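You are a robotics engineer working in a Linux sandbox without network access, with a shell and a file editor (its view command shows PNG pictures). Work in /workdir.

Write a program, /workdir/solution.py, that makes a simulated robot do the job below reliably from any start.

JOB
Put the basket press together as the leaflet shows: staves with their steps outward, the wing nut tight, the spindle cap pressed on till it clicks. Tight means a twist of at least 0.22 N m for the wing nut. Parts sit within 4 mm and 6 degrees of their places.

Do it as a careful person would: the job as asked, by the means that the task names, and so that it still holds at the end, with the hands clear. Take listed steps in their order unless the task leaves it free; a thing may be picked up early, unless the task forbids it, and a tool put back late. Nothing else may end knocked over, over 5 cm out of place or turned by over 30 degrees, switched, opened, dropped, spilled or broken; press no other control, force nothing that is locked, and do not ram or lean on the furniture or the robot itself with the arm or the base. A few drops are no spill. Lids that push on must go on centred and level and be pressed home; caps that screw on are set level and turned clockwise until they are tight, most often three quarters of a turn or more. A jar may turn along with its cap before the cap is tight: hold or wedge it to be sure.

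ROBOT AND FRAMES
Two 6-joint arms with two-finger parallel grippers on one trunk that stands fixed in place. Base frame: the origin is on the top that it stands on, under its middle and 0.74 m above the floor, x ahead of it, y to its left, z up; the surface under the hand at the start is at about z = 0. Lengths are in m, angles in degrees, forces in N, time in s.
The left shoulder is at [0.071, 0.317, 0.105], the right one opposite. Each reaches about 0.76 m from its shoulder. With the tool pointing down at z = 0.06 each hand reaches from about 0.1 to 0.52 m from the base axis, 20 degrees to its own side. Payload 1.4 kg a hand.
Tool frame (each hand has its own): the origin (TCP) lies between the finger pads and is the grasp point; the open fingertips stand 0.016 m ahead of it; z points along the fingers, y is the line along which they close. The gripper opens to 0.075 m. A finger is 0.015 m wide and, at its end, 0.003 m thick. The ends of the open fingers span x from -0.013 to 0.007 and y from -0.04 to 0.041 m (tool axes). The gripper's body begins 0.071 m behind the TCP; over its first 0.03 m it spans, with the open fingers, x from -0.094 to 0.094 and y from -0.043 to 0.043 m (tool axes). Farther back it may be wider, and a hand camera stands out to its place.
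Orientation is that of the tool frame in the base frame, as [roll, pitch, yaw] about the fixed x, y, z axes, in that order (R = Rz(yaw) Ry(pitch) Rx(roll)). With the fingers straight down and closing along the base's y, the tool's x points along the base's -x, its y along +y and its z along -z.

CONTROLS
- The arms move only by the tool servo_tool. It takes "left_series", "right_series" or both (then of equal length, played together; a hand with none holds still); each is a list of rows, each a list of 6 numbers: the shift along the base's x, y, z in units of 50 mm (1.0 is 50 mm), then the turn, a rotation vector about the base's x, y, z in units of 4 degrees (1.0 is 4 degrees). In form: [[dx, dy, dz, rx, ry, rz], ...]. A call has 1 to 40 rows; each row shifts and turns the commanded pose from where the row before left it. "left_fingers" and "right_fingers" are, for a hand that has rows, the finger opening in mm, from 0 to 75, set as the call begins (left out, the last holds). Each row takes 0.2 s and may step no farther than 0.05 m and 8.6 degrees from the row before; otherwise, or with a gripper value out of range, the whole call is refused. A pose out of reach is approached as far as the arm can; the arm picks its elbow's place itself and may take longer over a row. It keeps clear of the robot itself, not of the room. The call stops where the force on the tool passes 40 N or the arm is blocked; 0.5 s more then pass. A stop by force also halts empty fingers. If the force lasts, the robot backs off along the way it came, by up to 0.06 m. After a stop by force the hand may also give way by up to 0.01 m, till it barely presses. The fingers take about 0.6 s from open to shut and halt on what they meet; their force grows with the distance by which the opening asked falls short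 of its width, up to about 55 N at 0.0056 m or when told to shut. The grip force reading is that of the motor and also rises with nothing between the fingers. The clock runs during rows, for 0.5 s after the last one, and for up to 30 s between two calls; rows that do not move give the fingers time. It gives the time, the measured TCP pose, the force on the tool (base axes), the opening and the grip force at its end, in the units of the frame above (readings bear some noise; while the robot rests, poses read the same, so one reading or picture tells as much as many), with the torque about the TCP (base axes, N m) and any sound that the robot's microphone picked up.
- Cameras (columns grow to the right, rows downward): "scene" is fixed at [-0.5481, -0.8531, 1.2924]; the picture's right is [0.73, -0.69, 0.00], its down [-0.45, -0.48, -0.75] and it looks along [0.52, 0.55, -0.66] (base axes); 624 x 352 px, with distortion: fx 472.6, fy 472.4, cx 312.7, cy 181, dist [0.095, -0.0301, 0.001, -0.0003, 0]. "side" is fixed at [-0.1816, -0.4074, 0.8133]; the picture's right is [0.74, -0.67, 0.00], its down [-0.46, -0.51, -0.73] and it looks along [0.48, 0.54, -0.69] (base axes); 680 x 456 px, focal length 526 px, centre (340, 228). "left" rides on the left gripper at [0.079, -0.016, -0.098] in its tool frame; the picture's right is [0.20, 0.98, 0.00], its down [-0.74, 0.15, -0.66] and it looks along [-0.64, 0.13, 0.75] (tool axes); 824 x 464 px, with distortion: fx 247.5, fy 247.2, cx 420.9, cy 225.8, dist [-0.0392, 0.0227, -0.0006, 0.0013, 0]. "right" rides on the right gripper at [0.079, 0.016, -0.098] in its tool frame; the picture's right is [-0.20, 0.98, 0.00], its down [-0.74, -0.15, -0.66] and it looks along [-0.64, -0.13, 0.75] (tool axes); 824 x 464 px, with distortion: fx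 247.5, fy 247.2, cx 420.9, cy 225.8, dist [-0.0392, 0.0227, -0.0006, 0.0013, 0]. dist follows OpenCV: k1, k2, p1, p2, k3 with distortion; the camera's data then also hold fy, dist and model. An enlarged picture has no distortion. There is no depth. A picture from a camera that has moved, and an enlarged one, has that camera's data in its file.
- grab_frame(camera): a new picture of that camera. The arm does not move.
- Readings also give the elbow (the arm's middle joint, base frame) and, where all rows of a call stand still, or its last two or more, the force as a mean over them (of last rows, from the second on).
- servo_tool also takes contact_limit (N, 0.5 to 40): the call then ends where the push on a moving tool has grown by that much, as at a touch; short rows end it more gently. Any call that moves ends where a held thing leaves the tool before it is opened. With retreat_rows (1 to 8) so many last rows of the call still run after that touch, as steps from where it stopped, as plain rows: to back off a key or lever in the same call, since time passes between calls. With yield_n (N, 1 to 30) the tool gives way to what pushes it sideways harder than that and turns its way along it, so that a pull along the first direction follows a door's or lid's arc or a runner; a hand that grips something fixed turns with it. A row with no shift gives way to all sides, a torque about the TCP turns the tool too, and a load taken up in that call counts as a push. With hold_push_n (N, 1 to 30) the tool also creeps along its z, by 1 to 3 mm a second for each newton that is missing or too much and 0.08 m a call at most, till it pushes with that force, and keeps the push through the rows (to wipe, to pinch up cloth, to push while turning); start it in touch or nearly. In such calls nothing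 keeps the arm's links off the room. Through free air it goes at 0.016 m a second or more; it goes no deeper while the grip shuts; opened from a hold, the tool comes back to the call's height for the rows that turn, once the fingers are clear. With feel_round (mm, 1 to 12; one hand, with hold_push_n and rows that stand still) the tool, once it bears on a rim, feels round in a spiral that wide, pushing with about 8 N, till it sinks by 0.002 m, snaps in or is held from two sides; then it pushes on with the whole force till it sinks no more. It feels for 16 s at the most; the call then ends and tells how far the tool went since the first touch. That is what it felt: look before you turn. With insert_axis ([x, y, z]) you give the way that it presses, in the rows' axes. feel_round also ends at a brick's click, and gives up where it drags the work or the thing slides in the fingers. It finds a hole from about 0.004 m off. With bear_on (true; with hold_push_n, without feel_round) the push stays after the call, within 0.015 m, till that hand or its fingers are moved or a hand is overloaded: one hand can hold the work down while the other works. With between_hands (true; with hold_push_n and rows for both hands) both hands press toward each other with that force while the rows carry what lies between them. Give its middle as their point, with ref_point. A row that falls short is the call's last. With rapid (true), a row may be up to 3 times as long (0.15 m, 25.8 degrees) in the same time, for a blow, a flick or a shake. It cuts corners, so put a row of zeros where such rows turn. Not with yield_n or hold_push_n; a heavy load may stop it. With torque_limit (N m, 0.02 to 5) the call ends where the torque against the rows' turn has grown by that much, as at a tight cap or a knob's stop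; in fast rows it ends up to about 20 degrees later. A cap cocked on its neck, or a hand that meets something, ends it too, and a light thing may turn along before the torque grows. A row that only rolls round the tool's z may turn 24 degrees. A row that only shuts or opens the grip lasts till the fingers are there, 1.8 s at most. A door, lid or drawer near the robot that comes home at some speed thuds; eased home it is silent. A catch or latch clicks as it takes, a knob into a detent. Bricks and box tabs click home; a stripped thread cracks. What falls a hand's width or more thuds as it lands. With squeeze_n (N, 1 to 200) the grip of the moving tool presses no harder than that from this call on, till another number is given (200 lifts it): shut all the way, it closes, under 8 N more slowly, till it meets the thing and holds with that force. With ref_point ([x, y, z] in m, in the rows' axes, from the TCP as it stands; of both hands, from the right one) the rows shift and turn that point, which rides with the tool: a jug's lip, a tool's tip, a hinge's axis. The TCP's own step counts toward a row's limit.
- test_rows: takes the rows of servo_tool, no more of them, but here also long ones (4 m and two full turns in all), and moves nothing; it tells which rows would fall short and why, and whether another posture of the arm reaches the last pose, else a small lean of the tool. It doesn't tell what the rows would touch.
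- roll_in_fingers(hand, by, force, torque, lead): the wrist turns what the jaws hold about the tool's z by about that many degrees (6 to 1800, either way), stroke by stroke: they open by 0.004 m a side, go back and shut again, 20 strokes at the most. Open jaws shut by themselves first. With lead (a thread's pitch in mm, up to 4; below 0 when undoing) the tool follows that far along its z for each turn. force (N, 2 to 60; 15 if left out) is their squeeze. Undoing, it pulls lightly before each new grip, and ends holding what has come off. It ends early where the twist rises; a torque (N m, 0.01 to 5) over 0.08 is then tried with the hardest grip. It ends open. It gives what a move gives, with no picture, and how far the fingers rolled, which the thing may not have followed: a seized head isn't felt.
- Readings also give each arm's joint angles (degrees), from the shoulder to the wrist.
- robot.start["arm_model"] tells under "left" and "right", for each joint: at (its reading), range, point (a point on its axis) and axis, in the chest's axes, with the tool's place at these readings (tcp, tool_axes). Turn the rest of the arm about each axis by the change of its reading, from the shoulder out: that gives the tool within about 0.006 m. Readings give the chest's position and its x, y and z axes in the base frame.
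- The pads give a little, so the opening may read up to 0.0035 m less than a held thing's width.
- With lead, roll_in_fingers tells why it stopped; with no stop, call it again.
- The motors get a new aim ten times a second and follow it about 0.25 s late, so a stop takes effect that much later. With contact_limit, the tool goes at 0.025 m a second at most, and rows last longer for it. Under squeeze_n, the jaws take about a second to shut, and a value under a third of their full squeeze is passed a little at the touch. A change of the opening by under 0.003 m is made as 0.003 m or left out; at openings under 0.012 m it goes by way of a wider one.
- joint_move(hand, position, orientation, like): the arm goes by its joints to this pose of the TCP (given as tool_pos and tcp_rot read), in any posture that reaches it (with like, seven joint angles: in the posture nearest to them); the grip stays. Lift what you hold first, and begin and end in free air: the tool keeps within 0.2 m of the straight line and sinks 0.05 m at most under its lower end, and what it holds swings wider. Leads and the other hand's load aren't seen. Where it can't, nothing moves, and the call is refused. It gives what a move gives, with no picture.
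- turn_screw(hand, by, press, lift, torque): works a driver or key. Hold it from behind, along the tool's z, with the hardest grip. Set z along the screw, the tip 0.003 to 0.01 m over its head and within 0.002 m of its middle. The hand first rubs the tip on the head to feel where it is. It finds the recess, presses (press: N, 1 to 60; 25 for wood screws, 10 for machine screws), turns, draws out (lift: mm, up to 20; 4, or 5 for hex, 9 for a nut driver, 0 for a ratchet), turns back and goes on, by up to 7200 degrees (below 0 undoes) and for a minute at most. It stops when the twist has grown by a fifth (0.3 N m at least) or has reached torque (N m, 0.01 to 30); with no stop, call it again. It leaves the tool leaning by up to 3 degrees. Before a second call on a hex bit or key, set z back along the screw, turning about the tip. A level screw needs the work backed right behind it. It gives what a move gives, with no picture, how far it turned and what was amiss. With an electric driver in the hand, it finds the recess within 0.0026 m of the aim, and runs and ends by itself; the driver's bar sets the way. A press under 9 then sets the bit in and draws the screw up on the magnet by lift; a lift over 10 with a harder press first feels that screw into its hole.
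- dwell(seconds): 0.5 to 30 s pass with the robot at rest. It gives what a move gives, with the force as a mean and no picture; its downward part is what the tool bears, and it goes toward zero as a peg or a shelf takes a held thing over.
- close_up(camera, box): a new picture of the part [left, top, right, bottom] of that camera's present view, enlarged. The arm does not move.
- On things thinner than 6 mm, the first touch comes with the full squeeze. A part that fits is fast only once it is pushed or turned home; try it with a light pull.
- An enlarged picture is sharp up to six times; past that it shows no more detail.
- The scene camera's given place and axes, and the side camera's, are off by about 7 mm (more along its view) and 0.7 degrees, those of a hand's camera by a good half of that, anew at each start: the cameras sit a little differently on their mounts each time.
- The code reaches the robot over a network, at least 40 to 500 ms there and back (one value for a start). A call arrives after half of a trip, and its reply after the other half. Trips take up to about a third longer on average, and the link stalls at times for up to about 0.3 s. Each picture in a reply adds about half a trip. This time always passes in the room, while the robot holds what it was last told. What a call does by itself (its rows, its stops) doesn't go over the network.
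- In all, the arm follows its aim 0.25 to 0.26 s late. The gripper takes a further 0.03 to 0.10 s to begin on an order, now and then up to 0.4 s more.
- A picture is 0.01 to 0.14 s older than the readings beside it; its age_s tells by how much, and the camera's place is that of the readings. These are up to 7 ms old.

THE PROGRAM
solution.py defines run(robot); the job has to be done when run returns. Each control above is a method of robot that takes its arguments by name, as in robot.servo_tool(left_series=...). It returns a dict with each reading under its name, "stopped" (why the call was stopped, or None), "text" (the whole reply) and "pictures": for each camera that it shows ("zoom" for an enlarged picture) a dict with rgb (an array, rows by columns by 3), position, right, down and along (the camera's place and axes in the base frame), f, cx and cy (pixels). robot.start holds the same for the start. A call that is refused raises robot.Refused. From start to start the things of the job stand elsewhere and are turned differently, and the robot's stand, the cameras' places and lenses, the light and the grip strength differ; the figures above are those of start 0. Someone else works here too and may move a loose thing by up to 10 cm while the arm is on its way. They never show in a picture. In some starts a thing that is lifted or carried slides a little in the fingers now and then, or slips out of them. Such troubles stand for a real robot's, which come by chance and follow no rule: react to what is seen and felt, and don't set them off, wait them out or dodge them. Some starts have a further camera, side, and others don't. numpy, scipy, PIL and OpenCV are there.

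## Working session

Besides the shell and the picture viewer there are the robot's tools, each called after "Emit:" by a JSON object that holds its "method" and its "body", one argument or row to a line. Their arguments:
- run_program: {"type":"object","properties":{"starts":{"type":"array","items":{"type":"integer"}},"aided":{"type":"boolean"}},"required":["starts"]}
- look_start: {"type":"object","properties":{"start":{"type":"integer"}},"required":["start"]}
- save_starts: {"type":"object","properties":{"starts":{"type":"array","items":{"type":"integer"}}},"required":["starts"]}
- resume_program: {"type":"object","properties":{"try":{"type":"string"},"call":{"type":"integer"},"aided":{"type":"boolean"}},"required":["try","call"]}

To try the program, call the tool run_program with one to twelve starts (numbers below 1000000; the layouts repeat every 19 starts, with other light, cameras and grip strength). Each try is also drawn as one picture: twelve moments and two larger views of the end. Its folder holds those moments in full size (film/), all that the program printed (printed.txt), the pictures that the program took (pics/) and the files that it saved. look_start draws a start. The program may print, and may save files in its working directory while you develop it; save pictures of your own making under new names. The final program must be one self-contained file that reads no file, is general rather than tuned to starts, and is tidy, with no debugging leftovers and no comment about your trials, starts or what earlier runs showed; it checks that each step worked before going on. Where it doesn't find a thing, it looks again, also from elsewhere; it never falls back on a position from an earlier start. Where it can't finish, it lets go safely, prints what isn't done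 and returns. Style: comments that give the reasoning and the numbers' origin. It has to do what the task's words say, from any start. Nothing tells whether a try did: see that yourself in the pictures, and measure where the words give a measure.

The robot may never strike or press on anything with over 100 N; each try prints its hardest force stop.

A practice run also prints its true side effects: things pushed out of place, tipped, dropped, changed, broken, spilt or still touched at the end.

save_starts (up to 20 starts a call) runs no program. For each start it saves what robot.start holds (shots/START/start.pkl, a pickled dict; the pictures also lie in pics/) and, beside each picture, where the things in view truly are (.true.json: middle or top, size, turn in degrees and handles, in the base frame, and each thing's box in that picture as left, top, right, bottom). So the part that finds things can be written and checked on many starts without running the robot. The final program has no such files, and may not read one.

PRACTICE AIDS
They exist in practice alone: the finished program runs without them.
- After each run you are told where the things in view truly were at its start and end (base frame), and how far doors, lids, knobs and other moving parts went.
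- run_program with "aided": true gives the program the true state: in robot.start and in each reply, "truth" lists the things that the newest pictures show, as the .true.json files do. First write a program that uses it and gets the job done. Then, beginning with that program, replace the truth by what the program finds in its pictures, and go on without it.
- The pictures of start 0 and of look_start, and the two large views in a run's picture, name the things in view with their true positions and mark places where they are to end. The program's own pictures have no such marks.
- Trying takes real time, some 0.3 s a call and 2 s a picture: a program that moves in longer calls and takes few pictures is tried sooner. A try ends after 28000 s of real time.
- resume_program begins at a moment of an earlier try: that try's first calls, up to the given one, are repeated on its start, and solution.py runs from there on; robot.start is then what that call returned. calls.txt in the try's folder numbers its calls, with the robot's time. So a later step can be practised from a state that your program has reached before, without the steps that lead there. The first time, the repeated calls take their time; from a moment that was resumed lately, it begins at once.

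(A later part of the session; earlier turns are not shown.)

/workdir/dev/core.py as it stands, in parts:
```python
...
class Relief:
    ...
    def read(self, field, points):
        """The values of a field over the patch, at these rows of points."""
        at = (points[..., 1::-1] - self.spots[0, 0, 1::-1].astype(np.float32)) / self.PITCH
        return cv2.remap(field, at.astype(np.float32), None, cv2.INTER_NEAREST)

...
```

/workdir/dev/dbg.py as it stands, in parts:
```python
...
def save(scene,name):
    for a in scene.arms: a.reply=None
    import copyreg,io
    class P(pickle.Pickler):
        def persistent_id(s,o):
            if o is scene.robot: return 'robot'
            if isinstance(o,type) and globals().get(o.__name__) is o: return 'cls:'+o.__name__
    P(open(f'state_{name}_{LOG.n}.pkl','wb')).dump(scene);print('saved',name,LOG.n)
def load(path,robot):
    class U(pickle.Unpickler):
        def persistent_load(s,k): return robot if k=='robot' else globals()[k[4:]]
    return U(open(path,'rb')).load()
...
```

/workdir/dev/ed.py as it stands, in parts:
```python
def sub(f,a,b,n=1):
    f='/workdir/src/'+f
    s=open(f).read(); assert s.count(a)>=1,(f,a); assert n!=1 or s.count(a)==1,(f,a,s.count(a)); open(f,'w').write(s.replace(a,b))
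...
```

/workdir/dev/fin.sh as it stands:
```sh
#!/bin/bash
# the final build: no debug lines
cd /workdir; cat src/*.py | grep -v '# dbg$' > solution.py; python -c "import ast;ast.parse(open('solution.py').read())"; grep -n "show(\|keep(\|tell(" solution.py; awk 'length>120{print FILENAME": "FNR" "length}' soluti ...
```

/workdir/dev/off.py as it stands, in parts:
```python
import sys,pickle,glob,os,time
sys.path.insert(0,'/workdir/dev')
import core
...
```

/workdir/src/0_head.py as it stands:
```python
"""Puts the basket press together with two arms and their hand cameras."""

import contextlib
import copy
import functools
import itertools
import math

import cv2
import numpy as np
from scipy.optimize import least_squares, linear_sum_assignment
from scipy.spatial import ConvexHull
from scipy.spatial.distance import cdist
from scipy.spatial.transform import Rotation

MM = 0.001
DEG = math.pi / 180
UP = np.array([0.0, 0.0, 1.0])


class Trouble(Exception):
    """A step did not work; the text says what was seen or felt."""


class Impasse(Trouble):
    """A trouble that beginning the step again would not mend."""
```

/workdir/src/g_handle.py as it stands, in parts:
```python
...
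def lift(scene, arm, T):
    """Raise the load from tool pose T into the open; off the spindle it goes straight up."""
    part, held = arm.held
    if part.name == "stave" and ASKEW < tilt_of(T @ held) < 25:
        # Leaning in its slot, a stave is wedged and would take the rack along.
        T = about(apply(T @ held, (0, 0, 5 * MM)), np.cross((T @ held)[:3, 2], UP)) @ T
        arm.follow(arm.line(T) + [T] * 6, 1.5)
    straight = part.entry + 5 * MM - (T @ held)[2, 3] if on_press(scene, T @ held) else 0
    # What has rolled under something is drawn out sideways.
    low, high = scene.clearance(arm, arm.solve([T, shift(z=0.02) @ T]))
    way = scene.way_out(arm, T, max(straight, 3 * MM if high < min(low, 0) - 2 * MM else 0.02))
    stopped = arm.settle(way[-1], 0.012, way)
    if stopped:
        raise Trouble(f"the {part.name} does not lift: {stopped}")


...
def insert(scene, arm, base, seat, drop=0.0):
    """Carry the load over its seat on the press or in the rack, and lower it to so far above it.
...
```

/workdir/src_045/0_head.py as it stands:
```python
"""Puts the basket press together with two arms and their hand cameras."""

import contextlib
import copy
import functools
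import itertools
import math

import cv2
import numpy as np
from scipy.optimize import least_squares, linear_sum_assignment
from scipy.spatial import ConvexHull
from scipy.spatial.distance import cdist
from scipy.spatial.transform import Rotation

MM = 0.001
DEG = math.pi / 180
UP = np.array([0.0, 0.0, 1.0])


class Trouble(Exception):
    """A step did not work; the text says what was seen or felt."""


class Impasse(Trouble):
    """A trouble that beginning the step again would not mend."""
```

```bash
cd /workdir; cat > /tmp/e2.py <<'E'
import sys;sys.path.insert(0,'/workdir/dev')
from ed import *
sub('g_handle.py','''    part, held = arm.held
    return "plate" in part.name and''','''    return "plate" in arm.held[0].name and''')
sub('0_head.py','''"""Puts the basket press together with two arms and their hand cameras."""''','''"""Puts the basket press together with two arms and their hand cameras.

The joints are soft and their readings crooked, so both arms are first calibrated on the press
itself. Each part is then found by fitting its edges to pictures, carried, lined up by sight,
lowered with a light shake and looked at again. A part that was moved or has slipped out of
the fingers is searched for and taken afresh.
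"""''')
E
python /tmp/e2.py; dev/fin.sh; python dev/lint.py; cp -r src src_047; cp solution.py dev/final_047.py; python -c "
for s in range(304,316): print(s,s%19,end='; ')"
```

```text
2795 solution.py
unused globals []
unused methods []
unused attrs set()
304 0; 305 1; 306 2; 307 3; 308 4; 309 5; 310 6; 311 7; 312 8; 313 9; 314 10; 315 11; 
```

Emit:
{"method": "run_program", "body": {
  "starts": [310,311,312,313,314,315,316,317,318,319,320]
}}

```text
start 310: the program ran to its end; ended at 2746 s after 1150 calls; force stops 0; side effects: none; picture: runs/047_start310/film.png
truly, at the start (base frame, m): drain plate middle [0.159, -0.215, 0.011], turned -98.0 degrees; beech stave middle [0.416, 0.466, 0.053], turned 82.0 degrees; beech stave middle [0.407, 0.405, 0.053], turned 82.0 degrees; beech stave middle [0.398, 0.343, 0.053], turned 82.0 degrees; beech stave middle [0.39, 0.282, 0.053], turned 82.0 degrees; beech stave middle [0.491, 0.456, 0.053], turned -98.0 degrees; beech stave middle [0.483, 0.394, 0.053], turned -98.0 degrees; beech stave middle [0.474, 0.333, 0.053], turned -98.0 degrees; beech stave middle [0.466, 0.271, 0.053], turned -98.0 degrees; wide hoop middle [0.181, -0.066, 0.007], turned -89.0 degrees; narrow hoop middle [0.395, -0.014, 0.007], turned -82.0 degrees; press plate middle [0.441, -0.225, 0.044], turned -69.0 degrees; thrust collar middle [0.327, 0.378, 0.005], turned -75.0 degrees; wing nut middle [0.19, 0.346, 0.013], turned -117.0 degrees; spindle cap middle [0.185, 0.43, 0.011], turned -53.0 degrees; tea light middle [0.41, -0.59, 0.028], turned 114.0 degrees
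truly, at the end (base frame, m): drain plate middle [0.349, 0.15, 0.047], turned -37.0 degrees; beech stave middle [0.35, 0.202, 0.083], turned 0.0 degrees; beech stave middle [0.313, 0.187, 0.083], turned 45.0 degrees; beech stave middle [0.387, 0.187, 0.084], turned -45.0 degrees; beech stave middle [0.401, 0.15, 0.084], turned -90.0 degrees; beech stave middle [0.35, 0.098, 0.084], turned -180.0 degrees; beech stave middle [0.297, 0.15, 0.083], turned 90.0 degrees; beech stave middle [0.387, 0.114, 0.084], turned -135.0 degrees; beech stave middle [0.313, 0.113, 0.083], turned 135.0 degrees; wide hoop middle [0.349, 0.15, 0.075], turned -90.0 degrees; narrow hoop middle [0.349, 0.15, 0.111], turned -89.0 degrees; press plate middle [0.35, 0.15, 0.102], turned -59.0 degrees; thrust collar middle [0.35, 0.15, 0.151], turned -114.0 degrees; wing nut middle [0.35, 0.15, 0.168], turned 132.0 degrees; spindle cap middle [0.35, 0.15, 0.189], turned -97.0 degrees; stave holder middle [0.44, 0.369, 0.01], turned -98.0 degrees
Beginning again, since the spindle cap slipped in the fingers
The press is put together.

start 311: the program ran to its end; ended at 2736 s after 1284 calls; force stops 0; side effects: none; picture: runs/047_start311/film.png
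truly, at the start (base frame, m): drain plate middle [0.139, -0.143, 0.011], turned -100.0 degrees; beech stave middle [0.338, 0.455, 0.053], turned 89.0 degrees; beech stave middle [0.337, 0.393, 0.053], turned 89.0 degrees; beech stave middle [0.335, 0.331, 0.053], turned 89.0 degrees; beech stave middle [0.334, 0.269, 0.053], turned 89.0 degrees; beech stave middle [0.415, 0.454, 0.053], turned -91.0 degrees; beech stave middle [0.413, 0.392, 0.053], turned -91.0 degrees; beech stave middle [0.412, 0.33, 0.053], turned -91.0 degrees; beech stave middle [0.411, 0.268, 0.053], turned -91.0 degrees; wide hoop middle [0.24, 0.003, 0.007], turned -94.0 degrees; narrow hoop middle [0.412, -0.01, 0.007], turned -101.0 degrees; press plate middle [0.357, -0.239, 0.044], turned -92.0 degrees; thrust collar middle [0.122, 0.225, 0.005], turned -50.0 degrees; wing nut middle [0.152, 0.293, 0.013], turned -92.0 degrees; tea light middle [0.41, -0.59, 0.028], turned 114.0 degrees; tea light middle [0.36, -0.59, 0.028], turned -122.0 degrees
truly, at the end (base frame, m): drain plate middle [0.35, 0.15, 0.047], turned 75.0 degrees; beech stave middle [0.313, 0.187, 0.083], turned 45.0 degrees; beech stave middle [0.35, 0.203, 0.083], turned 0.0 degrees; beech stave middle [0.402, 0.15, 0.084], turned -90.0 degrees; beech stave middle [0.35, 0.099, 0.084], turned -180.0 degrees; beech stave middle [0.387, 0.114, 0.084], turned -135.0 degrees; beech stave middle [0.298, 0.15, 0.084], turned 90.0 degrees; beech stave middle [0.314, 0.114, 0.084], turned 135.0 degrees; beech stave middle [0.387, 0.187, 0.083], turned -45.0 degrees; wide hoop middle [0.35, 0.151, 0.075], turned -89.0 degrees; narrow hoop middle [0.35, 0.152, 0.111], turned -89.0 degrees; press plate middle [0.349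, 0.15, 0.102], turned -27.0 degrees; thrust collar middle [0.35, 0.151, 0.151], turned -163.0 degrees; wing nut middle [0.35, 0.15, 0.168], turned 70.0 degrees; spindle cap middle [0.35, 0.15, 0.189], turned -117.0 degrees; stave holder middle [0.374, 0.362, 0.01], turned -91.0 degrees
Beginning again, since the fingers did not close on the narrow hoop: something holds it back
Beginning again, since the left arm cannot get down to the thrust collar
Beginning again, since the left arm cannot get down to the wing nut
The press is put together.

start 312: the program ran to its end; ended at 2857 s after 1292 calls; force stops 0; side effects: none; picture: runs/047_start312/film.png
truly, at the start (base frame, m): drain plate middle [0.305, -0.211, 0.011], turned -69.0 degrees; beech stave middle [0.395, 0.56, 0.053], turned 73.0 degrees; beech stave middle [0.377, 0.501, 0.053], turned 73.0 degrees; beech stave middle [0.36, 0.441, 0.053], turned 73.0 degrees; beech stave middle [0.342, 0.382, 0.053], turned 73.0 degrees; beech stave middle [0.468, 0.538, 0.053], turned -107.0 degrees; beech stave middle [0.451, 0.479, 0.053], turned -107.0 degrees; beech stave middle [0.433, 0.42, 0.053], turned -107.0 degrees; beech stave middle [0.415, 0.36, 0.053], turned -107.0 degrees; wide hoop middle [0.227, -0.041, 0.007], turned -92.0 degrees; narrow hoop middle [0.369, -0.064, 0.007], turned -89.0 degrees; press plate middle [0.437, -0.213, 0.044], turned -65.0 degrees; thrust collar middle [0.243, 0.333, 0.005], turned -102.0 degrees; wing nut middle [0.158, 0.275, 0.013], turned -67.0 degrees; spindle cap middle [0.15, 0.492, 0.011], turned -65.0 degrees; stave holder middle [0.405, 0.46, 0.01], turned -107.0 degrees
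truly, at the end (base frame, m): drain plate middle [0.35, 0.15, 0.047], turned -40.0 degrees; beech stave middle [0.401, 0.15, 0.084], turned -90.0 degrees; beech stave middle [0.386, 0.186, 0.084], turned -45.0 degrees; beech stave middle [0.35, 0.201, 0.084], turned 0.0 degrees; beech stave middle [0.313, 0.187, 0.084], turned 45.0 degrees; beech stave middle [0.387, 0.113, 0.084], turned -135.0 degrees; beech stave middle [0.297, 0.15, 0.083], turned 90.0 degrees; beech stave middle [0.35, 0.097, 0.083], turned -180.0 degrees; beech stave middle [0.313, 0.113, 0.083], turned 135.0 degrees; wide hoop middle [0.349, 0.15, 0.075], turned -90.0 degrees; narrow hoop middle [0.349, 0.149, 0.111], turned -90.0 degrees; press plate middle [0.351, 0.15, 0.102], turned 14.0 degrees; thrust collar middle [0.351, 0.15, 0.151], turned 134.0 degrees; wing nut middle [0.35, 0.15, 0.168], turned -27.0 degrees; spindle cap middle [0.35, 0.15, 0.189], turned 136.0 degrees; stave holder middle [0.39, 0.403, 0.01], turned -106.0 degrees
Beginning again, since the stave slipped in the fingers
Beginning again, since the fingers did not close on the wing nut: out of reach
The press is put together.

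start 313: the program ran to its end; ended at 3729 s after 1488 calls; force stops 0; side effects: none; picture: runs/047_start313/film.png
truly, at the start (base frame, m): drain plate middle [0.356, -0.211, 0.011], turned -92.0 degrees; beech stave middle [0.31, 0.557, 0.053], turned 90.0 degrees; beech stave middle [0.31, 0.495, 0.053], turned 90.0 degrees; beech stave middle [0.31, 0.433, 0.053], turned 90.0 degrees; beech stave middle [0.31, 0.371, 0.053], turned 90.0 degrees; beech stave middle [0.387, 0.557, 0.053], turned -90.0 degrees; beech stave middle [0.387, 0.495, 0.053], turned -90.0 degrees; beech stave middle [0.387, 0.433, 0.053], turned -90.0 degrees; beech stave middle [0.386, 0.371, 0.053], turned -90.0 degrees; wide hoop middle [0.198, 0.02, 0.007], turned -76.0 degrees; narrow hoop middle [0.425, -0.007, 0.007], turned -55.0 degrees; press plate middle [0.511, -0.208, 0.044], turned -86.0 degrees; thrust collar middle [0.198, 0.18, 0.005], turned -94.0 degrees; wing nut middle [0.186, 0.309, 0.013], turned -76.0 degrees; spindle cap middle [0.228, 0.477, 0.011], turned -93.0 degrees; stave holder middle [0.348, 0.464, 0.01], turned -90.0 degrees
truly, at the end (base frame, m): drain plate middle [0.35, 0.15, 0.047], turned 14.0 degrees; beech stave middle [0.313, 0.187, 0.084], turned 45.0 degrees; beech stave middle [0.35, 0.202, 0.084], turned 0.0 degrees; beech stave middle [0.386, 0.186, 0.084], turned -45.0 degrees; beech stave middle [0.401, 0.15, 0.084], turned -90.0 degrees; beech stave middle [0.35, 0.098, 0.084], turned -180.0 degrees; beech stave middle [0.297, 0.15, 0.083], turned 90.0 degrees; beech stave middle [0.313, 0.113, 0.083], turned 135.0 degrees; beech stave middle [0.387, 0.114, 0.084], turned -135.0 degrees; wide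 hoop middle [0.349, 0.15, 0.075], turned -90.0 degrees; narrow hoop middle [0.349, 0.15, 0.111], turned -90.0 degrees; press plate middle [0.351, 0.15, 0.102], turned -75.0 degrees; thrust collar middle [0.351, 0.149, 0.151], turned -60.0 degrees; wing nut middle [0.35, 0.15, 0.169], turned -127.0 degrees; spindle cap middle [0.35, 0.15, 0.189], turned 174.0 degrees; stave holder middle [0.349, 0.464, 0.01], turned -91.0 degrees
Beginning again, since the stave slipped in the fingers
Beginning again, since the stave slipped in the fingers
Beginning again, since the thrust collar is not where it was
The press is put together.

start 314: the program ran to its end; ended at 2912 s after 1190 calls; force stops 0; side effects: none; picture: runs/047_start314/film.png
truly, at the start (base frame, m): drain plate middle [0.306, -0.219, 0.011], turned -92.0 degrees; beech stave middle [0.459, 0.469, 0.053], turned 67.0 degrees; beech stave middle [0.434, 0.413, 0.053], turned 67.0 degrees; beech stave middle [0.408, 0.356, 0.053], turned 67.0 degrees; beech stave middle [0.384, 0.299, 0.053], turned 67.0 degrees; beech stave middle [0.529, 0.439, 0.053], turned -113.0 degrees; beech stave middle [0.503, 0.383, 0.054], turned -113.0 degrees; beech stave middle [0.479, 0.326, 0.054], turned -113.0 degrees; beech stave middle [0.454, 0.269, 0.054], turned -113.0 degrees; wide hoop middle [0.208, 0.003, 0.007], turned -120.0 degrees; narrow hoop middle [0.465, -0.067, 0.007], turned -76.0 degrees; press plate middle [0.406, -0.214, 0.044], turned -85.0 degrees; thrust collar middle [0.144, 0.258, 0.005], turned -65.0 degrees; wing nut middle [0.172, 0.373, 0.013], turned -90.0 degrees; spindle cap middle [0.161, 0.469, 0.011], turned -105.0 degrees; tea light middle [0.41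, -0.59, 0.028], turned 114.0 degrees
truly, at the end (base frame, m): drain plate middle [0.35, 0.15, 0.047], turned -6.0 degrees; beech stave middle [0.35, 0.202, 0.083], turned 0.0 degrees; beech stave middle [0.387, 0.187, 0.084], turned -45.0 degrees; beech stave middle [0.402, 0.15, 0.084], turned -91.0 degrees; beech stave middle [0.313, 0.187, 0.083], turned 45.0 degrees; beech stave middle [0.387, 0.114, 0.084], turned -135.0 degrees; beech stave middle [0.298, 0.15, 0.083], turned 90.0 degrees; beech stave middle [0.35, 0.098, 0.084], turned -179.0 degrees; beech stave middle [0.313, 0.113, 0.083], turned 135.0 degrees; wide hoop middle [0.349, 0.151, 0.075], turned -90.0 degrees; narrow hoop middle [0.349, 0.151, 0.111], turned -89.0 degrees; press plate middle [0.351, 0.15, 0.102], turned -1.0 degrees; thrust collar middle [0.35, 0.15, 0.151], turned 8.0 degrees; wing nut middle [0.35, 0.15, 0.168], turned 131.0 degrees; spindle cap middle [0.35, 0.15, 0.189], turned 147.0 degrees; tea light middle [0.31, -0.59, 0.028], turned 153.0 degrees
Beginning again, since the fingers did not close on the narrow hoop: the width is wrong
Beginning again, since the spindle cap slipped in the fingers
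The press is put together.

start 315: the program ran to its end; ended at 3054 s after 1371 calls; force stops 0; side effects: none; picture: runs/047_start315/film.png
truly, at the start (base frame, m): drain plate middle [0.193, -0.228, 0.011], turned -101.0 degrees; beech stave middle [0.399, 0.476, 0.053], turned 93.0 degrees; beech stave middle [0.402, 0.414, 0.053], turned 93.0 degrees; beech stave middle [0.405, 0.352, 0.053], turned 93.0 degrees; beech stave middle [0.408, 0.29, 0.053], turned 93.0 degrees; beech stave middle [0.476, 0.48, 0.053], turned -87.0 degrees; beech stave middle [0.478, 0.418, 0.053], turned -87.0 degrees; beech stave middle [0.481, 0.356, 0.053], turned -87.0 degrees; beech stave middle [0.484, 0.294, 0.053], turned -87.0 degrees; wide hoop middle [0.206, 0.0, 0.007], turned -111.0 degrees; narrow hoop middle [0.413, 0.001, 0.007], turned -82.0 degrees; press plate middle [0.405, -0.236, 0.044], turned -112.0 degrees; thrust collar middle [0.157, 0.258, 0.005], turned -110.0 degrees; wing nut middle [0.172, 0.408, 0.013], turned -108.0 degrees; spindle cap middle [0.244, 0.437, 0.011], turned -100.0 degrees; tea light middle [0.41, -0.59, 0.028], turned 114.0 degrees
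truly, at the end (base frame, m): drain plate middle [0.35, 0.15, 0.047], turned 63.0 degrees; beech stave middle [0.402, 0.15, 0.084], turned -90.0 degrees; beech stave middle [0.35, 0.202, 0.083], turned 0.0 degrees; beech stave middle [0.387, 0.187, 0.084], turned -45.0 degrees; beech stave middle [0.313, 0.113, 0.084], turned 135.0 degrees; beech stave middle [0.298, 0.15, 0.083], turned 90.0 degrees; beech stave middle [0.386, 0.113, 0.084], turned -135.0 degrees; beech stave middle [0.35, 0.098, 0.084], turned -180.0 degrees; beech stave middle [0.313, 0.187, 0.083], turned 45.0 degrees; wide hoop middle [0.349, 0.15, 0.075], turned -89.0 degrees; narrow hoop middle [0.349, 0.15, 0.111], turned -90.0 degrees; press plate middle [0.35, 0.15, 0.102], turned -23.0 degrees; thrust collar middle [0.351, 0.15, 0.151], turned 59.0 degrees; wing nut middle [0.35, 0.15, 0.168], turned 137.0 degrees; spindle cap middle [0.35, 0.15, 0.189], turned 135.0 degrees; tea light middle [0.31, -0.59, 0.028], turned 153.0 degrees
Beginning again, since the stave is not where it was
Beginning again, since the right arm cannot get down to the thrust collar
The press is put together.

start 316: the program ran to its end; ended at 2669 s after 1098 calls; force stops 0; side effects: none; picture: runs/047_start316/film.png
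truly, at the start (base frame, m): drain plate middle [0.267, -0.242, 0.011], turned -86.0 degrees; beech stave middle [0.438, 0.485, 0.053], turned 64.0 degrees; beech stave middle [0.411, 0.429, 0.053], turned 64.0 degrees; beech stave middle [0.385, 0.373, 0.053], turned 64.0 degrees; beech stave middle [0.358, 0.317, 0.053], turned 64.0 degrees; beech stave middle [0.507, 0.452, 0.053], turned -116.0 degrees; beech stave middle [0.48, 0.396, 0.053], turned -116.0 degrees; beech stave middle [0.454, 0.34, 0.053], turned -116.0 degrees; beech stave middle [0.427, 0.284, 0.053], turned -116.0 degrees; wide hoop middle [0.165, 0.032, 0.007], turned -90.0 degrees; narrow hoop middle [0.427, -0.026, 0.007], turned -109.0 degrees; press plate middle [0.469, -0.23, 0.044], turned -88.0 degrees; thrust collar middle [0.149, 0.192, 0.005], turned -74.0 degrees; wing nut middle [0.211, 0.441, 0.013], turned -97.0 degrees; spindle cap middle [0.246, 0.537, 0.011], turned -81.0 degrees; tea light middle [0.41, -0.59, 0.028], turned 114.0 degrees
truly, at the end (base frame, m): drain plate middle [0.35, 0.15, 0.047], turned 2.0 degrees; beech stave middle [0.402, 0.15, 0.084], turned -90.0 degrees; beech stave middle [0.387, 0.186, 0.084], turned -45.0 degrees; beech stave middle [0.35, 0.202, 0.084], turned 0.0 degrees; beech stave middle [0.313, 0.187, 0.083], turned 45.0 degrees; beech stave middle [0.387, 0.113, 0.084], turned -135.0 degrees; beech stave middle [0.35, 0.098, 0.084], turned 180.0 degrees; beech stave middle [0.313, 0.113, 0.083], turned 135.0 degrees; beech stave middle [0.297, 0.15, 0.083], turned 90.0 degrees; wide hoop middle [0.349, 0.15, 0.075], turned -90.0 degrees; narrow hoop middle [0.349, 0.15, 0.111], turned -90.0 degrees; press plate middle [0.351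, 0.15, 0.102], turned -5.0 degrees; thrust collar middle [0.35, 0.149, 0.151], turned -89.0 degrees; wing nut middle [0.35, 0.15, 0.168], turned 132.0 degrees; spindle cap middle [0.35, 0.15, 0.189], turned 122.0 degrees; stave holder middle [0.43, 0.386, 0.01], turned -116.0 degrees
Beginning again, since the left arm cannot get down to the drain plate
The press is put together.

start 317: the program ran to its end; ended at 2806 s after 1118 calls; force stops 0; side effects: none; picture: runs/047_start317/film.png
truly, at the start (base frame, m): drain plate middle [0.197, -0.219, 0.011], turned -76.0 degrees; beech stave middle [0.354, 0.522, 0.053], turned 79.0 degrees; beech stave middle [0.342, 0.462, 0.053], turned 79.0 degrees; beech stave middle [0.33, 0.401, 0.053], turned 79.0 degrees; beech stave middle [0.318, 0.34, 0.053], turned 79.0 degrees; beech stave middle [0.429, 0.507, 0.053], turned -101.0 degrees; beech stave middle [0.417, 0.447, 0.053], turned -101.0 degrees; beech stave middle [0.406, 0.385, 0.053], turned -101.0 degrees; beech stave middle [0.392, 0.325, 0.054], turned -101.0 degrees; wide hoop middle [0.224, -0.052, 0.007], turned -121.0 degrees; narrow hoop middle [0.407, -0.054, 0.007], turned -87.0 degrees; press plate middle [0.46, -0.208, 0.044], turned -92.0 degrees; thrust collar middle [0.141, 0.233, 0.005], turned -90.0 degrees; wing nut middle [0.161, 0.32, 0.013], turned -74.0 degrees; spindle cap middle [0.263, 0.527, 0.011], turned -78.0 degrees; stave holder middle [0.374, 0.424, 0.01], turned -101.0 degrees
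truly, at the end (base frame, m): drain plate middle [0.35, 0.15, 0.047], turned -14.0 degrees; beech stave middle [0.313, 0.187, 0.084], turned 45.0 degrees; beech stave middle [0.35, 0.202, 0.084], turned 0.0 degrees; beech stave middle [0.402, 0.15, 0.084], turned -90.0 degrees; beech stave middle [0.387, 0.186, 0.084], turned -45.0 degrees; beech stave middle [0.313, 0.113, 0.084], turned 135.0 degrees; beech stave middle [0.387, 0.114, 0.084], turned -135.0 degrees; beech stave middle [0.35, 0.098, 0.084], turned 180.0 degrees; beech stave middle [0.298, 0.15, 0.084], turned 90.0 degrees; wide hoop middle [0.35, 0.151, 0.075], turned -90.0 degrees; narrow hoop middle [0.349, 0.15, 0.111], turned -90.0 degrees; press plate middle [0.35, 0.151, 0.102], turned -76.0 degrees; thrust collar middle [0.35, 0.149, 0.151], turned 87.0 degrees; wing nut middle [0.35, 0.15, 0.169], turned 81.0 degrees; spindle cap middle [0.35, 0.15, 0.189], turned 110.0 degrees; stave holder middle [0.373, 0.424, 0.01], turned -101.0 degrees
The press is put together.

start 318: the program ran to its end; ended at 2220 s after 1064 calls; force stops 0; side effects: none; picture: runs/047_start318/film.png
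truly, at the start (base frame, m): drain plate middle [0.148, -0.177, 0.011], turned -119.0 degrees; beech stave middle [0.407, 0.564, 0.053], turned 60.0 degrees; beech stave middle [0.377, 0.51, 0.053], turned 60.0 degrees; beech stave middle [0.346, 0.456, 0.053], turned 60.0 degrees; beech stave middle [0.315, 0.402, 0.053], turned 60.0 degrees; beech stave middle [0.474, 0.526, 0.053], turned -120.0 degrees; beech stave middle [0.443, 0.472, 0.053], turned -120.0 degrees; beech stave middle [0.413, 0.418, 0.053], turned -120.0 degrees; beech stave middle [0.382, 0.364, 0.053], turned -120.0 degrees; wide hoop middle [0.153, 0.043, 0.007], turned -88.0 degrees; narrow hoop middle [0.431, -0.006, 0.007], turned -68.0 degrees; press plate middle [0.393, -0.212, 0.044], turned -106.0 degrees; thrust collar middle [0.316, 0.301, 0.005], turned -64.0 degrees; wing nut middle [0.144, 0.324, 0.013], turned -102.0 degrees; spindle cap middle [0.186, 0.512, 0.011], turned -96.0 degrees; stave holder middle [0.395, 0.464, 0.01], turned -120.0 degrees
truly, at the end (base frame, m): drain plate middle [0.35, 0.15, 0.047], turned -41.0 degrees; beech stave middle [0.402, 0.15, 0.084], turned -90.0 degrees; beech stave middle [0.387, 0.186, 0.084], turned -45.0 degrees; beech stave middle [0.35, 0.202, 0.084], turned 0.0 degrees; beech stave middle [0.313, 0.187, 0.084], turned 45.0 degrees; beech stave middle [0.313, 0.113, 0.083], turned 135.0 degrees; beech stave middle [0.387, 0.113, 0.084], turned -135.0 degrees; beech stave middle [0.298, 0.15, 0.083], turned 90.0 degrees; beech stave middle [0.35, 0.098, 0.083], turned -180.0 degrees; wide hoop middle [0.35, 0.15, 0.075], turned -90.0 degrees; narrow hoop middle [0.349, 0.149, 0.111], turned -90.0 degrees; press plate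 middle [0.35, 0.149, 0.102], turned -31.0 degrees; thrust collar middle [0.35, 0.149, 0.151], turned -60.0 degrees; wing nut middle [0.35, 0.15, 0.169], turned 28.0 degrees; spindle cap middle [0.35, 0.15, 0.189], turned 150.0 degrees; stave holder middle [0.394, 0.464, 0.01], turned -119.0 degrees
The press is put together.

start 319: the simulator could not run this start; take another

start 320: the program ran to its end; ended at 2487 s after 1063 calls; force stops 0; side effects: none; picture: runs/047_start320/film.png
truly, at the start (base frame, m): drain plate middle [0.237, -0.165, 0.011], turned -112.0 degrees; beech stave middle [0.403, 0.535, 0.053], turned 75.0 degrees; beech stave middle [0.387, 0.475, 0.053], turned 75.0 degrees; beech stave middle [0.371, 0.415, 0.053], turned 75.0 degrees; beech stave middle [0.355, 0.355, 0.053], turned 75.0 degrees; beech stave middle [0.477, 0.516, 0.053], turned -105.0 degrees; beech stave middle [0.461, 0.456, 0.053], turned -105.0 degrees; beech stave middle [0.445, 0.396, 0.053], turned -105.0 degrees; beech stave middle [0.43, 0.336, 0.053], turned -105.0 degrees; wide hoop middle [0.171, 0.014, 0.007], turned -116.0 degrees; narrow hoop middle [0.424, -0.016, 0.007], turned -91.0 degrees; press plate middle [0.466, -0.198, 0.044], turned -89.0 degrees; thrust collar middle [0.275, 0.33, 0.005], turned -117.0 degrees; wing nut middle [0.151, 0.315, 0.013], turned -59.0 degrees; spindle cap middle [0.215, 0.526, 0.011], turned -102.0 degrees; tea light middle [0.41, -0.59, 0.028], turned 114.0 degrees
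truly, at the end (base frame, m): drain plate middle [0.35, 0.15, 0.047], turned -51.0 degrees; beech stave middle [0.35, 0.202, 0.084], turned 0.0 degrees; beech stave middle [0.402, 0.15, 0.084], turned -90.0 degrees; beech stave middle [0.387, 0.187, 0.084], turned -45.0 degrees; beech stave middle [0.313, 0.187, 0.083], turned 45.0 degrees; beech stave middle [0.387, 0.114, 0.084], turned -135.0 degrees; beech stave middle [0.313, 0.113, 0.083], turned 135.0 degrees; beech stave middle [0.298, 0.15, 0.083], turned 90.0 degrees; beech stave middle [0.35, 0.098, 0.084], turned 180.0 degrees; wide hoop middle [0.349, 0.15, 0.075], turned -90.0 degrees; narrow hoop middle [0.35, 0.15, 0.111], turned -90.0 degrees; press plate middle [0.351, 0.15, 0.102], turned -74.0 degrees; thrust collar middle [0.35, 0.15, 0.151], turned -118.0 degrees; wing nut middle [0.35, 0.15, 0.169], turned 80.0 degrees; spindle cap middle [0.35, 0.15, 0.189], turned 69.0 degrees; tea light middle [0.31, -0.59, 0.028], turned 153.0 degrees
The press is put together.
```

```bash
cd /workdir; cmp solution.py dev/final_047.py && echo same; ls runs/047_start312 runs/047_start312/film; head -5 runs/047_start312/calls.txt; ls runs/047_start312/pics | wc -l; ls runs/047_start312/pics | head -12
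```

```text
same
runs/047_start312:
calls.txt
film
film.png
pics
printed.txt
solution.py

runs/047_start312/film:
00_0s.png
01_66s.png
02_161s.png
03_263s.png
04_412s.png
05_634s.png
06_996s.png
07_1233s.png
08_1519s.png
09_1870s.png
10_2551s.png
11_2857s.png
1 3.5 s servo_tool
2 6.9 s servo_tool
3 7.0 s test_rows
4 10.6 s servo_tool
5 10.7 s grab_frame
378
000_left.json
000_left.png
000_right.json
000_right.png
000_scene.json
000_scene.png
000_side.json
000_side.png
006_left.json
006_left.png
010_right.json
010_right.png
```

View /workdir/runs/047_start312/film.png

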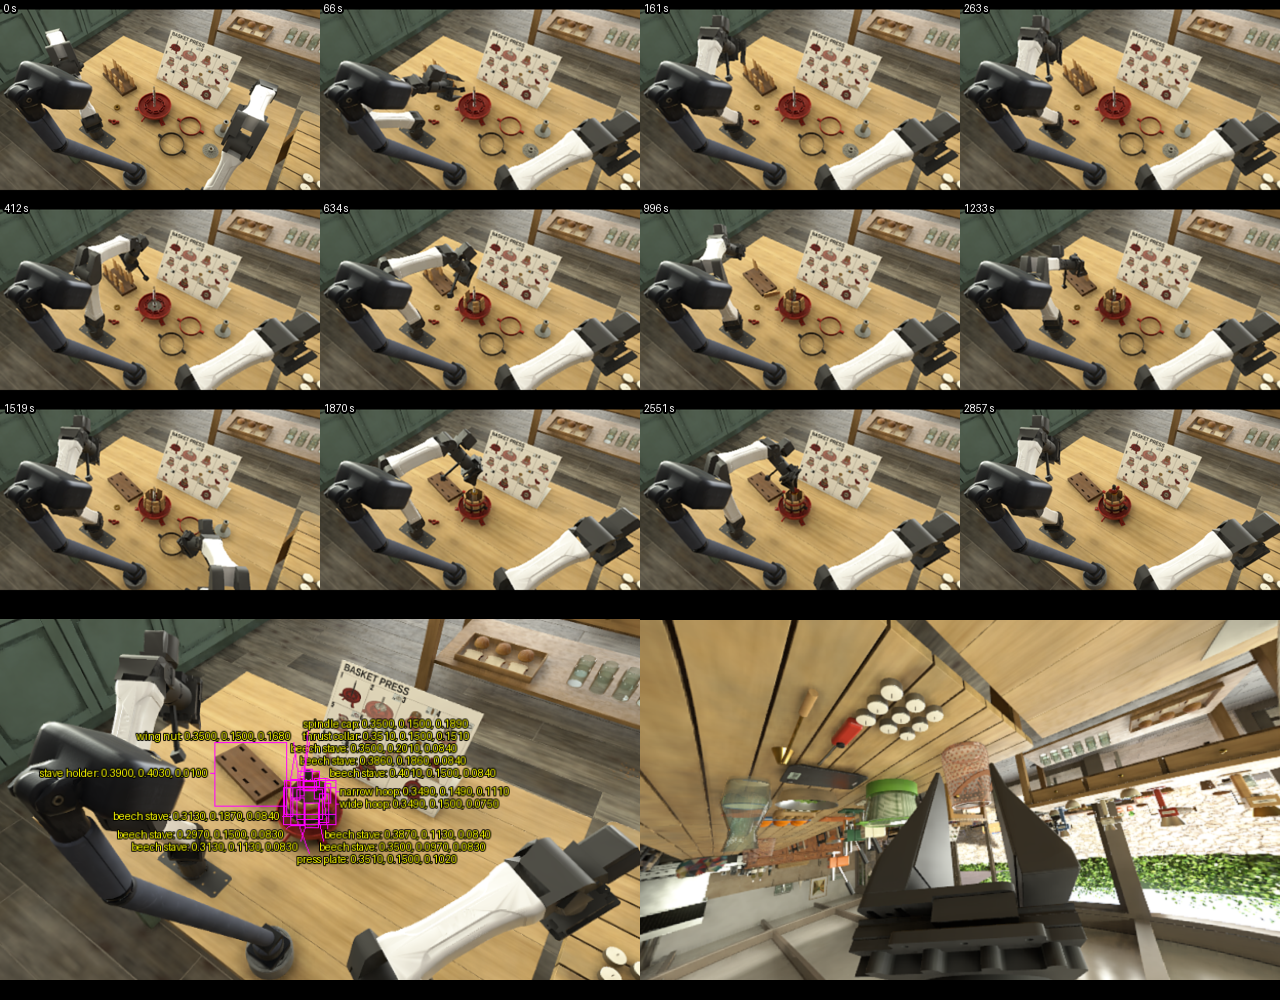

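```bash
cd /workdir; cmp solution.py dev/final_047.py && echo same; ls runs/047_start312; ls runs/047_start312/film; ls runs/047_start312/pics | wc -l; cat runs/047_start312/printed.txt | head -50; wc -l runs/047_start312/calls.txt; head -20 runs/047_start312/calls.txt
```

```text
same
calls.txt
film
film.png
pics
printed.txt
solution.py
00_0s.png
01_66s.png
02_161s.png
03_263s.png
04_412s.png
05_634s.png
06_996s.png
07_1233s.png
08_1519s.png
09_1870s.png
10_2551s.png
11_2857s.png
378
Beginning again, since the stave slipped in the fingers
Beginning again, since the fingers did not close on the wing nut: out of reach
The press is put together.
1292 runs/047_start312/calls.txt
1 3.5 s servo_tool
2 6.9 s servo_tool
3 7.0 s test_rows
4 10.6 s servo_tool
5 10.7 s grab_frame
6 10.8 s test_rows
7 13.2 s servo_tool
8 13.3 s grab_frame
9 13.5 s test_rows
10 16.9 s servo_tool
11 17.2 s test_rows
12 22.6 s servo_tool
13 24.4 s servo_tool
14 24.4 s close_up
15 26.3 s servo_tool
16 26.4 s close_up
17 32.8 s close_up
18 39.7 s test_rows
19 43.7 s servo_tool
20 43.8 s close_up
```

```bash
cd /workdir; ls runs/047_start312/pics | grep png | sed 's/.*_//' | sort | uniq -c; ls runs/047_start312/pics | grep -E 'scene|side' | grep png | tr '\n' ' '
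```

```text
      8 left.png
      5 right.png
      1 scene.png
      1 side.png
    174 zoom.png
000_scene.png 000_side.png 
```

```bash
cd /workdir; python3 - <<'E'
import json,glob,os,numpy as np
calls={}
for l in open('runs/047_start312/calls.txt'):
    p=l.split()
    calls[int(p[0])]=(float(p[1]),p[3])
fs=sorted(glob.glob('runs/047_start312/pics/*.json'))
print(open(fs[5]).read()[:600])
for f in fs:
    d=json.load(open(f))
    pos=np.round(d.get('position',[0,0,0]),2)
    print(os.path.basename(f),pos,round(d.get('f',0)))
E
```

```text
{"position": [0.1309, -0.2203, 0.3015], "right": [-0.5085, 0.8513, 0.129], "down": [0.242, -0.0025, 0.9703], "along": [0.8264, 0.5245, -0.2047], "f": 247.5, "cx": 420.9, "cy": 225.8, "fy": 247.2, "dist": [-0.0392, 0.0227, -0.0006, 0.0013, 0], "model": "radial", "age_s": 0.045}
000_left.json [0.11 0.61 0.21] 248
000_right.json [ 0.32 -0.28  0.22] 248
000_scene.json [-0.2  -0.27  0.92] 407
000_side.json [-0.03  0.96  1.21] 592
006_left.json [0.15 0.25 0.3 ] 248
010_right.json [ 0.13 -0.22  0.3 ] 248
017_zoom.json [0.34 0.09 0.28] 790
019_zoom.json [0.34 0.09 0.28] 597
020_zoom.json [0.34 0.09 0.28] 403
025_zoom.json [0.35 0.32 0.25] 424
030_zoom.json [0.26 0.14 0.26] 448
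034_zoom.json [0.45 0.32 0.28] 517
038_zoom.json [0.23 0.03 0.34] 574
042_zoom.json [0.24 0.19 0.24] 399
046_zoom.json [0.2  0.15 0.32] 600
050_zoom.json [0.28 0.22 0.33] 499
058_zoom.json [0.29 0.12 0.3 ] 763
060_zoom.json [0.29 0.12 0.3 ] 579
061_zoom.json [0.29 0.12 0.3 ] 447
066_zoom.json [0.29 0.09 0.26] 305
069_zoom.json [ 0.32 -0.08  0.27] 570
073_zoom.json [ 0.27 -0.04  0.26] 434
077_zoom.json [ 0.22 -0.    0.21] 434
080_zoom.json [0.17 0.14 0.22] 434
084_zoom.json [0.12 0.09 0.23] 456
087_zoom.json [0.22 0.01 0.2 ] 382
093_left.json [0.19 0.25 0.32] 248
096_left.json [0.27 0.21 0.31] 248
1008_zoom.json [0.22 0.13 0.2 ] 1378
1023_zoom.json [0.23 0.13 0.2 ] 1395
102_right.json [ 0.37 -0.1   0.31] 248
1039_zoom.json [0.22 0.13 0.2 ] 1378
103_zoom.json [ 0.37 -0.1   0.31] 638
1056_zoom.json [0.22 0.13 0.19] 1412
105_zoom.json [ 0.37 -0.1   0.31] 700
1072_zoom.json [0.22 0.13 0.2 ] 1378
1088_zoom.json [0.22 0.13 0.2 ] 1408
1104_zoom.json [0.22 0.13 0.19] 1362
111_left.json [0.27 0.31 0.28] 248
1121_zoom.json [0.22 0.13 0.19] 1430
112_zoom.json [0.27 0.31 0.28] 436
1136_zoom.json [0.22 0.13 0.19] 1378
114_zoom.json [0.27 0.31 0.28] 1222
1152_zoom.json [0.22 0.13 0.19] 1412
115_zoom.json [0.27 0.31 0.28] 1435
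1167_zoom.json [0.22 0.13 0.19] 1378
116_zoom.json [0.27 0.31 0.28] 1462
1183_zoom.json [0.22 0.13 0.19] 1412
1200_zoom.json [0.22 0.13 0.19] 1378
120_left.json [0.43 0.28 0.27] 248
1215_zoom.json [0.22 0.13 0.19] 1430
1231_zoom.json [0.22 0.13 0.19] 1378
1246_zoom.json [0.22 0.13 0.19] 1412
125_right.json [ 0.41 -0.05  0.27] 248
1263_zoom.json [0.23 0.13 0.19] 1362
126_zoom.json [ 0.41 -0.05  0.27] 1224
1280_zoom.json [0.22 0.13 0.19] 1395
1290_zoom.json [0.23 0.19 0.19] 1395
1295_zoom.json [0.23 0.2  0.22] 794
1318_zoom.json [0.25 0.24 0.18] 1307
1322_zoom.json [0.26 0.43 0.11] 1346
132_left.json [0.27 0.3  0.24] 248
1330_zoom.json [0.23 0.17 0.28] 628
1332_zoom.json [0.23 0.17 0.26] 767
1333_zoom.json [0.23 0.17 0.26] 513
1336_zoom.json [0.23 0.17 0.26] 772
1337_zoom.json [0.23 0.17 0.26] 511
1339_zoom.json [0.23 0.17 0.26] 757
133_zoom.json [0.27 0.3  0.24] 1384
1340_zoom.json [0.23 0.17 0.26] 497
1342_zoom.json [0.23 0.17 0.26] 772
1343_zoom.json [0.23 0.17 0.26] 511
1361_zoom.json [0.23 0.17 0.27] 1460
136_left.json [0.5  0.1  0.31] 248
142_right.json [ 0.34 -0.27  0.3 ] 248
143_zoom.json [ 0.34 -0.27  0.3 ] 1064
150_zoom.json [ 0.32 -0.19  0.2 ] 843
169_zoom.json [0.34 0.15 0.38] 741
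172_zoom.json [0.34 0.16 0.34] 727
175_zoom.json [0.34 0.15 0.34] 727
201_zoom.json [0.33 0.15 0.22] 960
207_zoom.json [0.39 0.24 0.19] 667
218_zoom.json [0.22 0.2  0.2 ] 453
220_zoom.json [0.22 0.19 0.18] 457
231_zoom.json [0.22 0.19 0.18] 610
236_zoom.json [0.32 0.26 0.18] 667
245_zoom.json [0.24 0.09 0.2 ] 455
248_zoom.json [0.24 0.09 0.18] 459
260_zoom.json [0.24 0.09 0.18] 600
266_zoom.json [0.41 0.3  0.2 ] 640
274_zoom.json [0.25 0.07 0.23] 449
278_zoom.json [0.23 0.09 0.19] 451
280_zoom.json [0.23 0.09 0.19] 451
290_zoom.json [0.23 0.09 0.19] 652
296_zoom.json [0.34 0.32 0.2 ] 660
304_zoom.json [0.25 0.2  0.22] 451
307_zoom.json [0.23 0.18 0.19] 453
312_zoom.json [0.23 0.18 0.19] 453
321_zoom.json [0.23 0.19 0.19] 652
327_zoom.json [0.43 0.36 0.2 ] 633
336_zoom.json [0.26 0.27 0.24] 449
341_zoom.json [0.29 0.27 0.19] 449
350_zoom.json [0.29 0.27 0.19] 649
355_zoom.json [0.36 0.38 0.21] 684
364_zoom.json [0.31 0.26 0.23] 449
367_zoom.json [0.3  0.25 0.2 ] 478
372_zoom.json [0.3  0.25 0.2 ] 480
381_zoom.json [0.3  0.26 0.2 ] 698
386_zoom.json [0.38 0.44 0.21] 679
402_zoom.json [0.4  0.51 0.33] 495
405_zoom.json [0.42 0.32 0.33] 400
410_zoom.json [0.42 0.12 0.3 ] 465
416_zoom.json [0.3  0.22 0.3 ] 460
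419_zoom.json [0.58 0.17 0.25] 570
422_zoom.json [0.2  0.29 0.3 ] 389
428_zoom.json [0.26 0.08 0.32] 428
433_zoom.json [0.05 0.18 0.31] 486
436_zoom.json [ 0.42 -0.02  0.36] 444
439_zoom.json [0.4  0.2  0.29] 416
444_zoom.json [0.29 0.08 0.31] 410
448_zoom.json [0.4  0.49 0.35] 427
451_zoom.json [0.46 0.36 0.24] 430
454_zoom.json [0.27 0.61 0.25] 448
458_zoom.json [0.22 0.5  0.36] 441
462_zoom.json [0.07 0.49 0.32] 423
465_zoom.json [0.19 0.33 0.28] 474
468_zoom.json [0.38 0.32 0.34] 409
473_zoom.json [0.41 0.08 0.32] 453
479_zoom.json [0.47 0.26 0.34] 424
482_zoom.json [0.19 0.29 0.25] 819
486_zoom.json [0.25 0.39 0.11] 637
497_zoom.json [0.41 0.39 0.23] 669
500_zoom.json [0.42 0.39 0.2 ] 686
509_zoom.json [0.41 0.39 0.21] 1014
513_zoom.json [0.44 0.42 0.2 ] 652
523_zoom.json [0.33 0.03 0.22] 450
527_zoom.json [0.31 0.02 0.19] 451
531_zoom.json [0.31 0.02 0.19] 451
539_zoom.json [0.31 0.02 0.19] 652
544_zoom.json [0.3  0.44 0.13] 660
555_zoom.json [0.28 0.39 0.11] 427
556_zoom.json [0.28 0.39 0.11] 382
559_zoom.json [0.28 0.39 0.09] 434
560_zoom.json [0.28 0.39 0.09] 419
593_zoom.json [0.29 0.39 0.1 ] 434
597_zoom.json [0.28 0.39 0.09] 434
600_zoom.json [0.28 0.39 0.09] 434
626_zoom.json [0.28 0.39 0.09] 516
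631_zoom.json [0.42 0.45 0.23] 864
642_zoom.json [0.4  0.26 0.27] 484
646_zoom.json [0.38 0.24 0.23] 567
649_zoom.json [0.39 0.25 0.23] 573
657_zoom.json [0.38 0.25 0.23] 854
664_zoom.json [ 0.2  -0.25  0.08] 861
674_zoom.json [ 0.34 -0.06  0.24] 1085
677_zoom.json [ 0.34 -0.06  0.23] 1085
680_zoom.json [ 0.34 -0.06  0.23] 1085
685_zoom.json [ 0.34 -0.06  0.24] 1085
709_zoom.json [ 0.34 -0.06  0.13] 1078
714_zoom.json [ 0.36 -0.26  0.08] 769
725_zoom.json [ 0.34 -0.06  0.24] 1117
730_zoom.json [ 0.34 -0.06  0.24] 1128
748_zoom.json [ 0.34 -0.06  0.17] 1111
753_zoom.json [ 0.33 -0.14  0.12] 640
766_zoom.json [0.28 0.03 0.29] 453
767_zoom.json [0.28 0.03 0.29] 243
771_zoom.json [0.27 0.04 0.27] 451
772_zoom.json [0.27 0.04 0.27] 243
798_zoom.json [0.28 0.04 0.17] 648
805_zoom.json [0.22 0.21 0.09] 1211
813_zoom.json [0.26 0.25 0.27] 746
816_zoom.json [0.26 0.24 0.25] 856
828_zoom.json [0.26 0.24 0.22] 1458
833_zoom.json [0.14 0.3  0.2 ] 985
851_zoom.json [0.15 0.23 0.35] 425
854_zoom.json [0.31 0.14 0.26] 455
857_zoom.json [0.04 0.14 0.29] 412
860_zoom.json [0.22 0.18 0.3 ] 1054
866_zoom.json [0.18 0.27 0.19] 1395
876_zoom.json [0.36 0.16 0.36] 1032
879_zoom.json [0.36 0.16 0.34] 979
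888_zoom.json [0.36 0.16 0.33] 1448
894_zoom.json [0.22 0.15 0.2 ] 1412
909_zoom.json [0.22 0.13 0.2 ] 1362
926_zoom.json [0.23 0.13 0.2 ] 1395
941_zoom.json [0.22 0.13 0.2 ] 1378
957_zoom.json [0.22 0.13 0.2 ] 1412
974_zoom.json [0.23 0.13 0.2 ] 1362
991_zoom.json [0.22 0.13 0.2 ] 1412
```

```bash
cd /workdir; python3 - <<'E'
from PIL import Image
import glob
fs=sorted(glob.glob('runs/047_start312/film/*.png'))
print([Image.open(f).size for f in fs])
E
```

```text
[(640, 400), (640, 400), (640, 400), (640, 400), (640, 400), (640, 400), (640, 400), (640, 400), (640, 400), (640, 400), (640, 400), (640, 400)]
```

```bash
cd /workdir; python3 - <<'E'
from PIL import Image, ImageDraw
import glob,os
fs=sorted(glob.glob('runs/047_start312/film/*.png'))
sel=[fs[i] for i in (0,5,6,7,8,9)]
W=Image.new('RGB',(640*3,400*2))
for k,f in enumerate(sel):
    im=Image.open(f).convert('RGB'); ImageDraw.Draw(im).text((5,5),os.path.basename(f),fill=(255,0,0))
    W.paste(im,(640*(k%3),400*(k//3)))
W.save('dev/f312.png')
E
```

```text
(no output)
```

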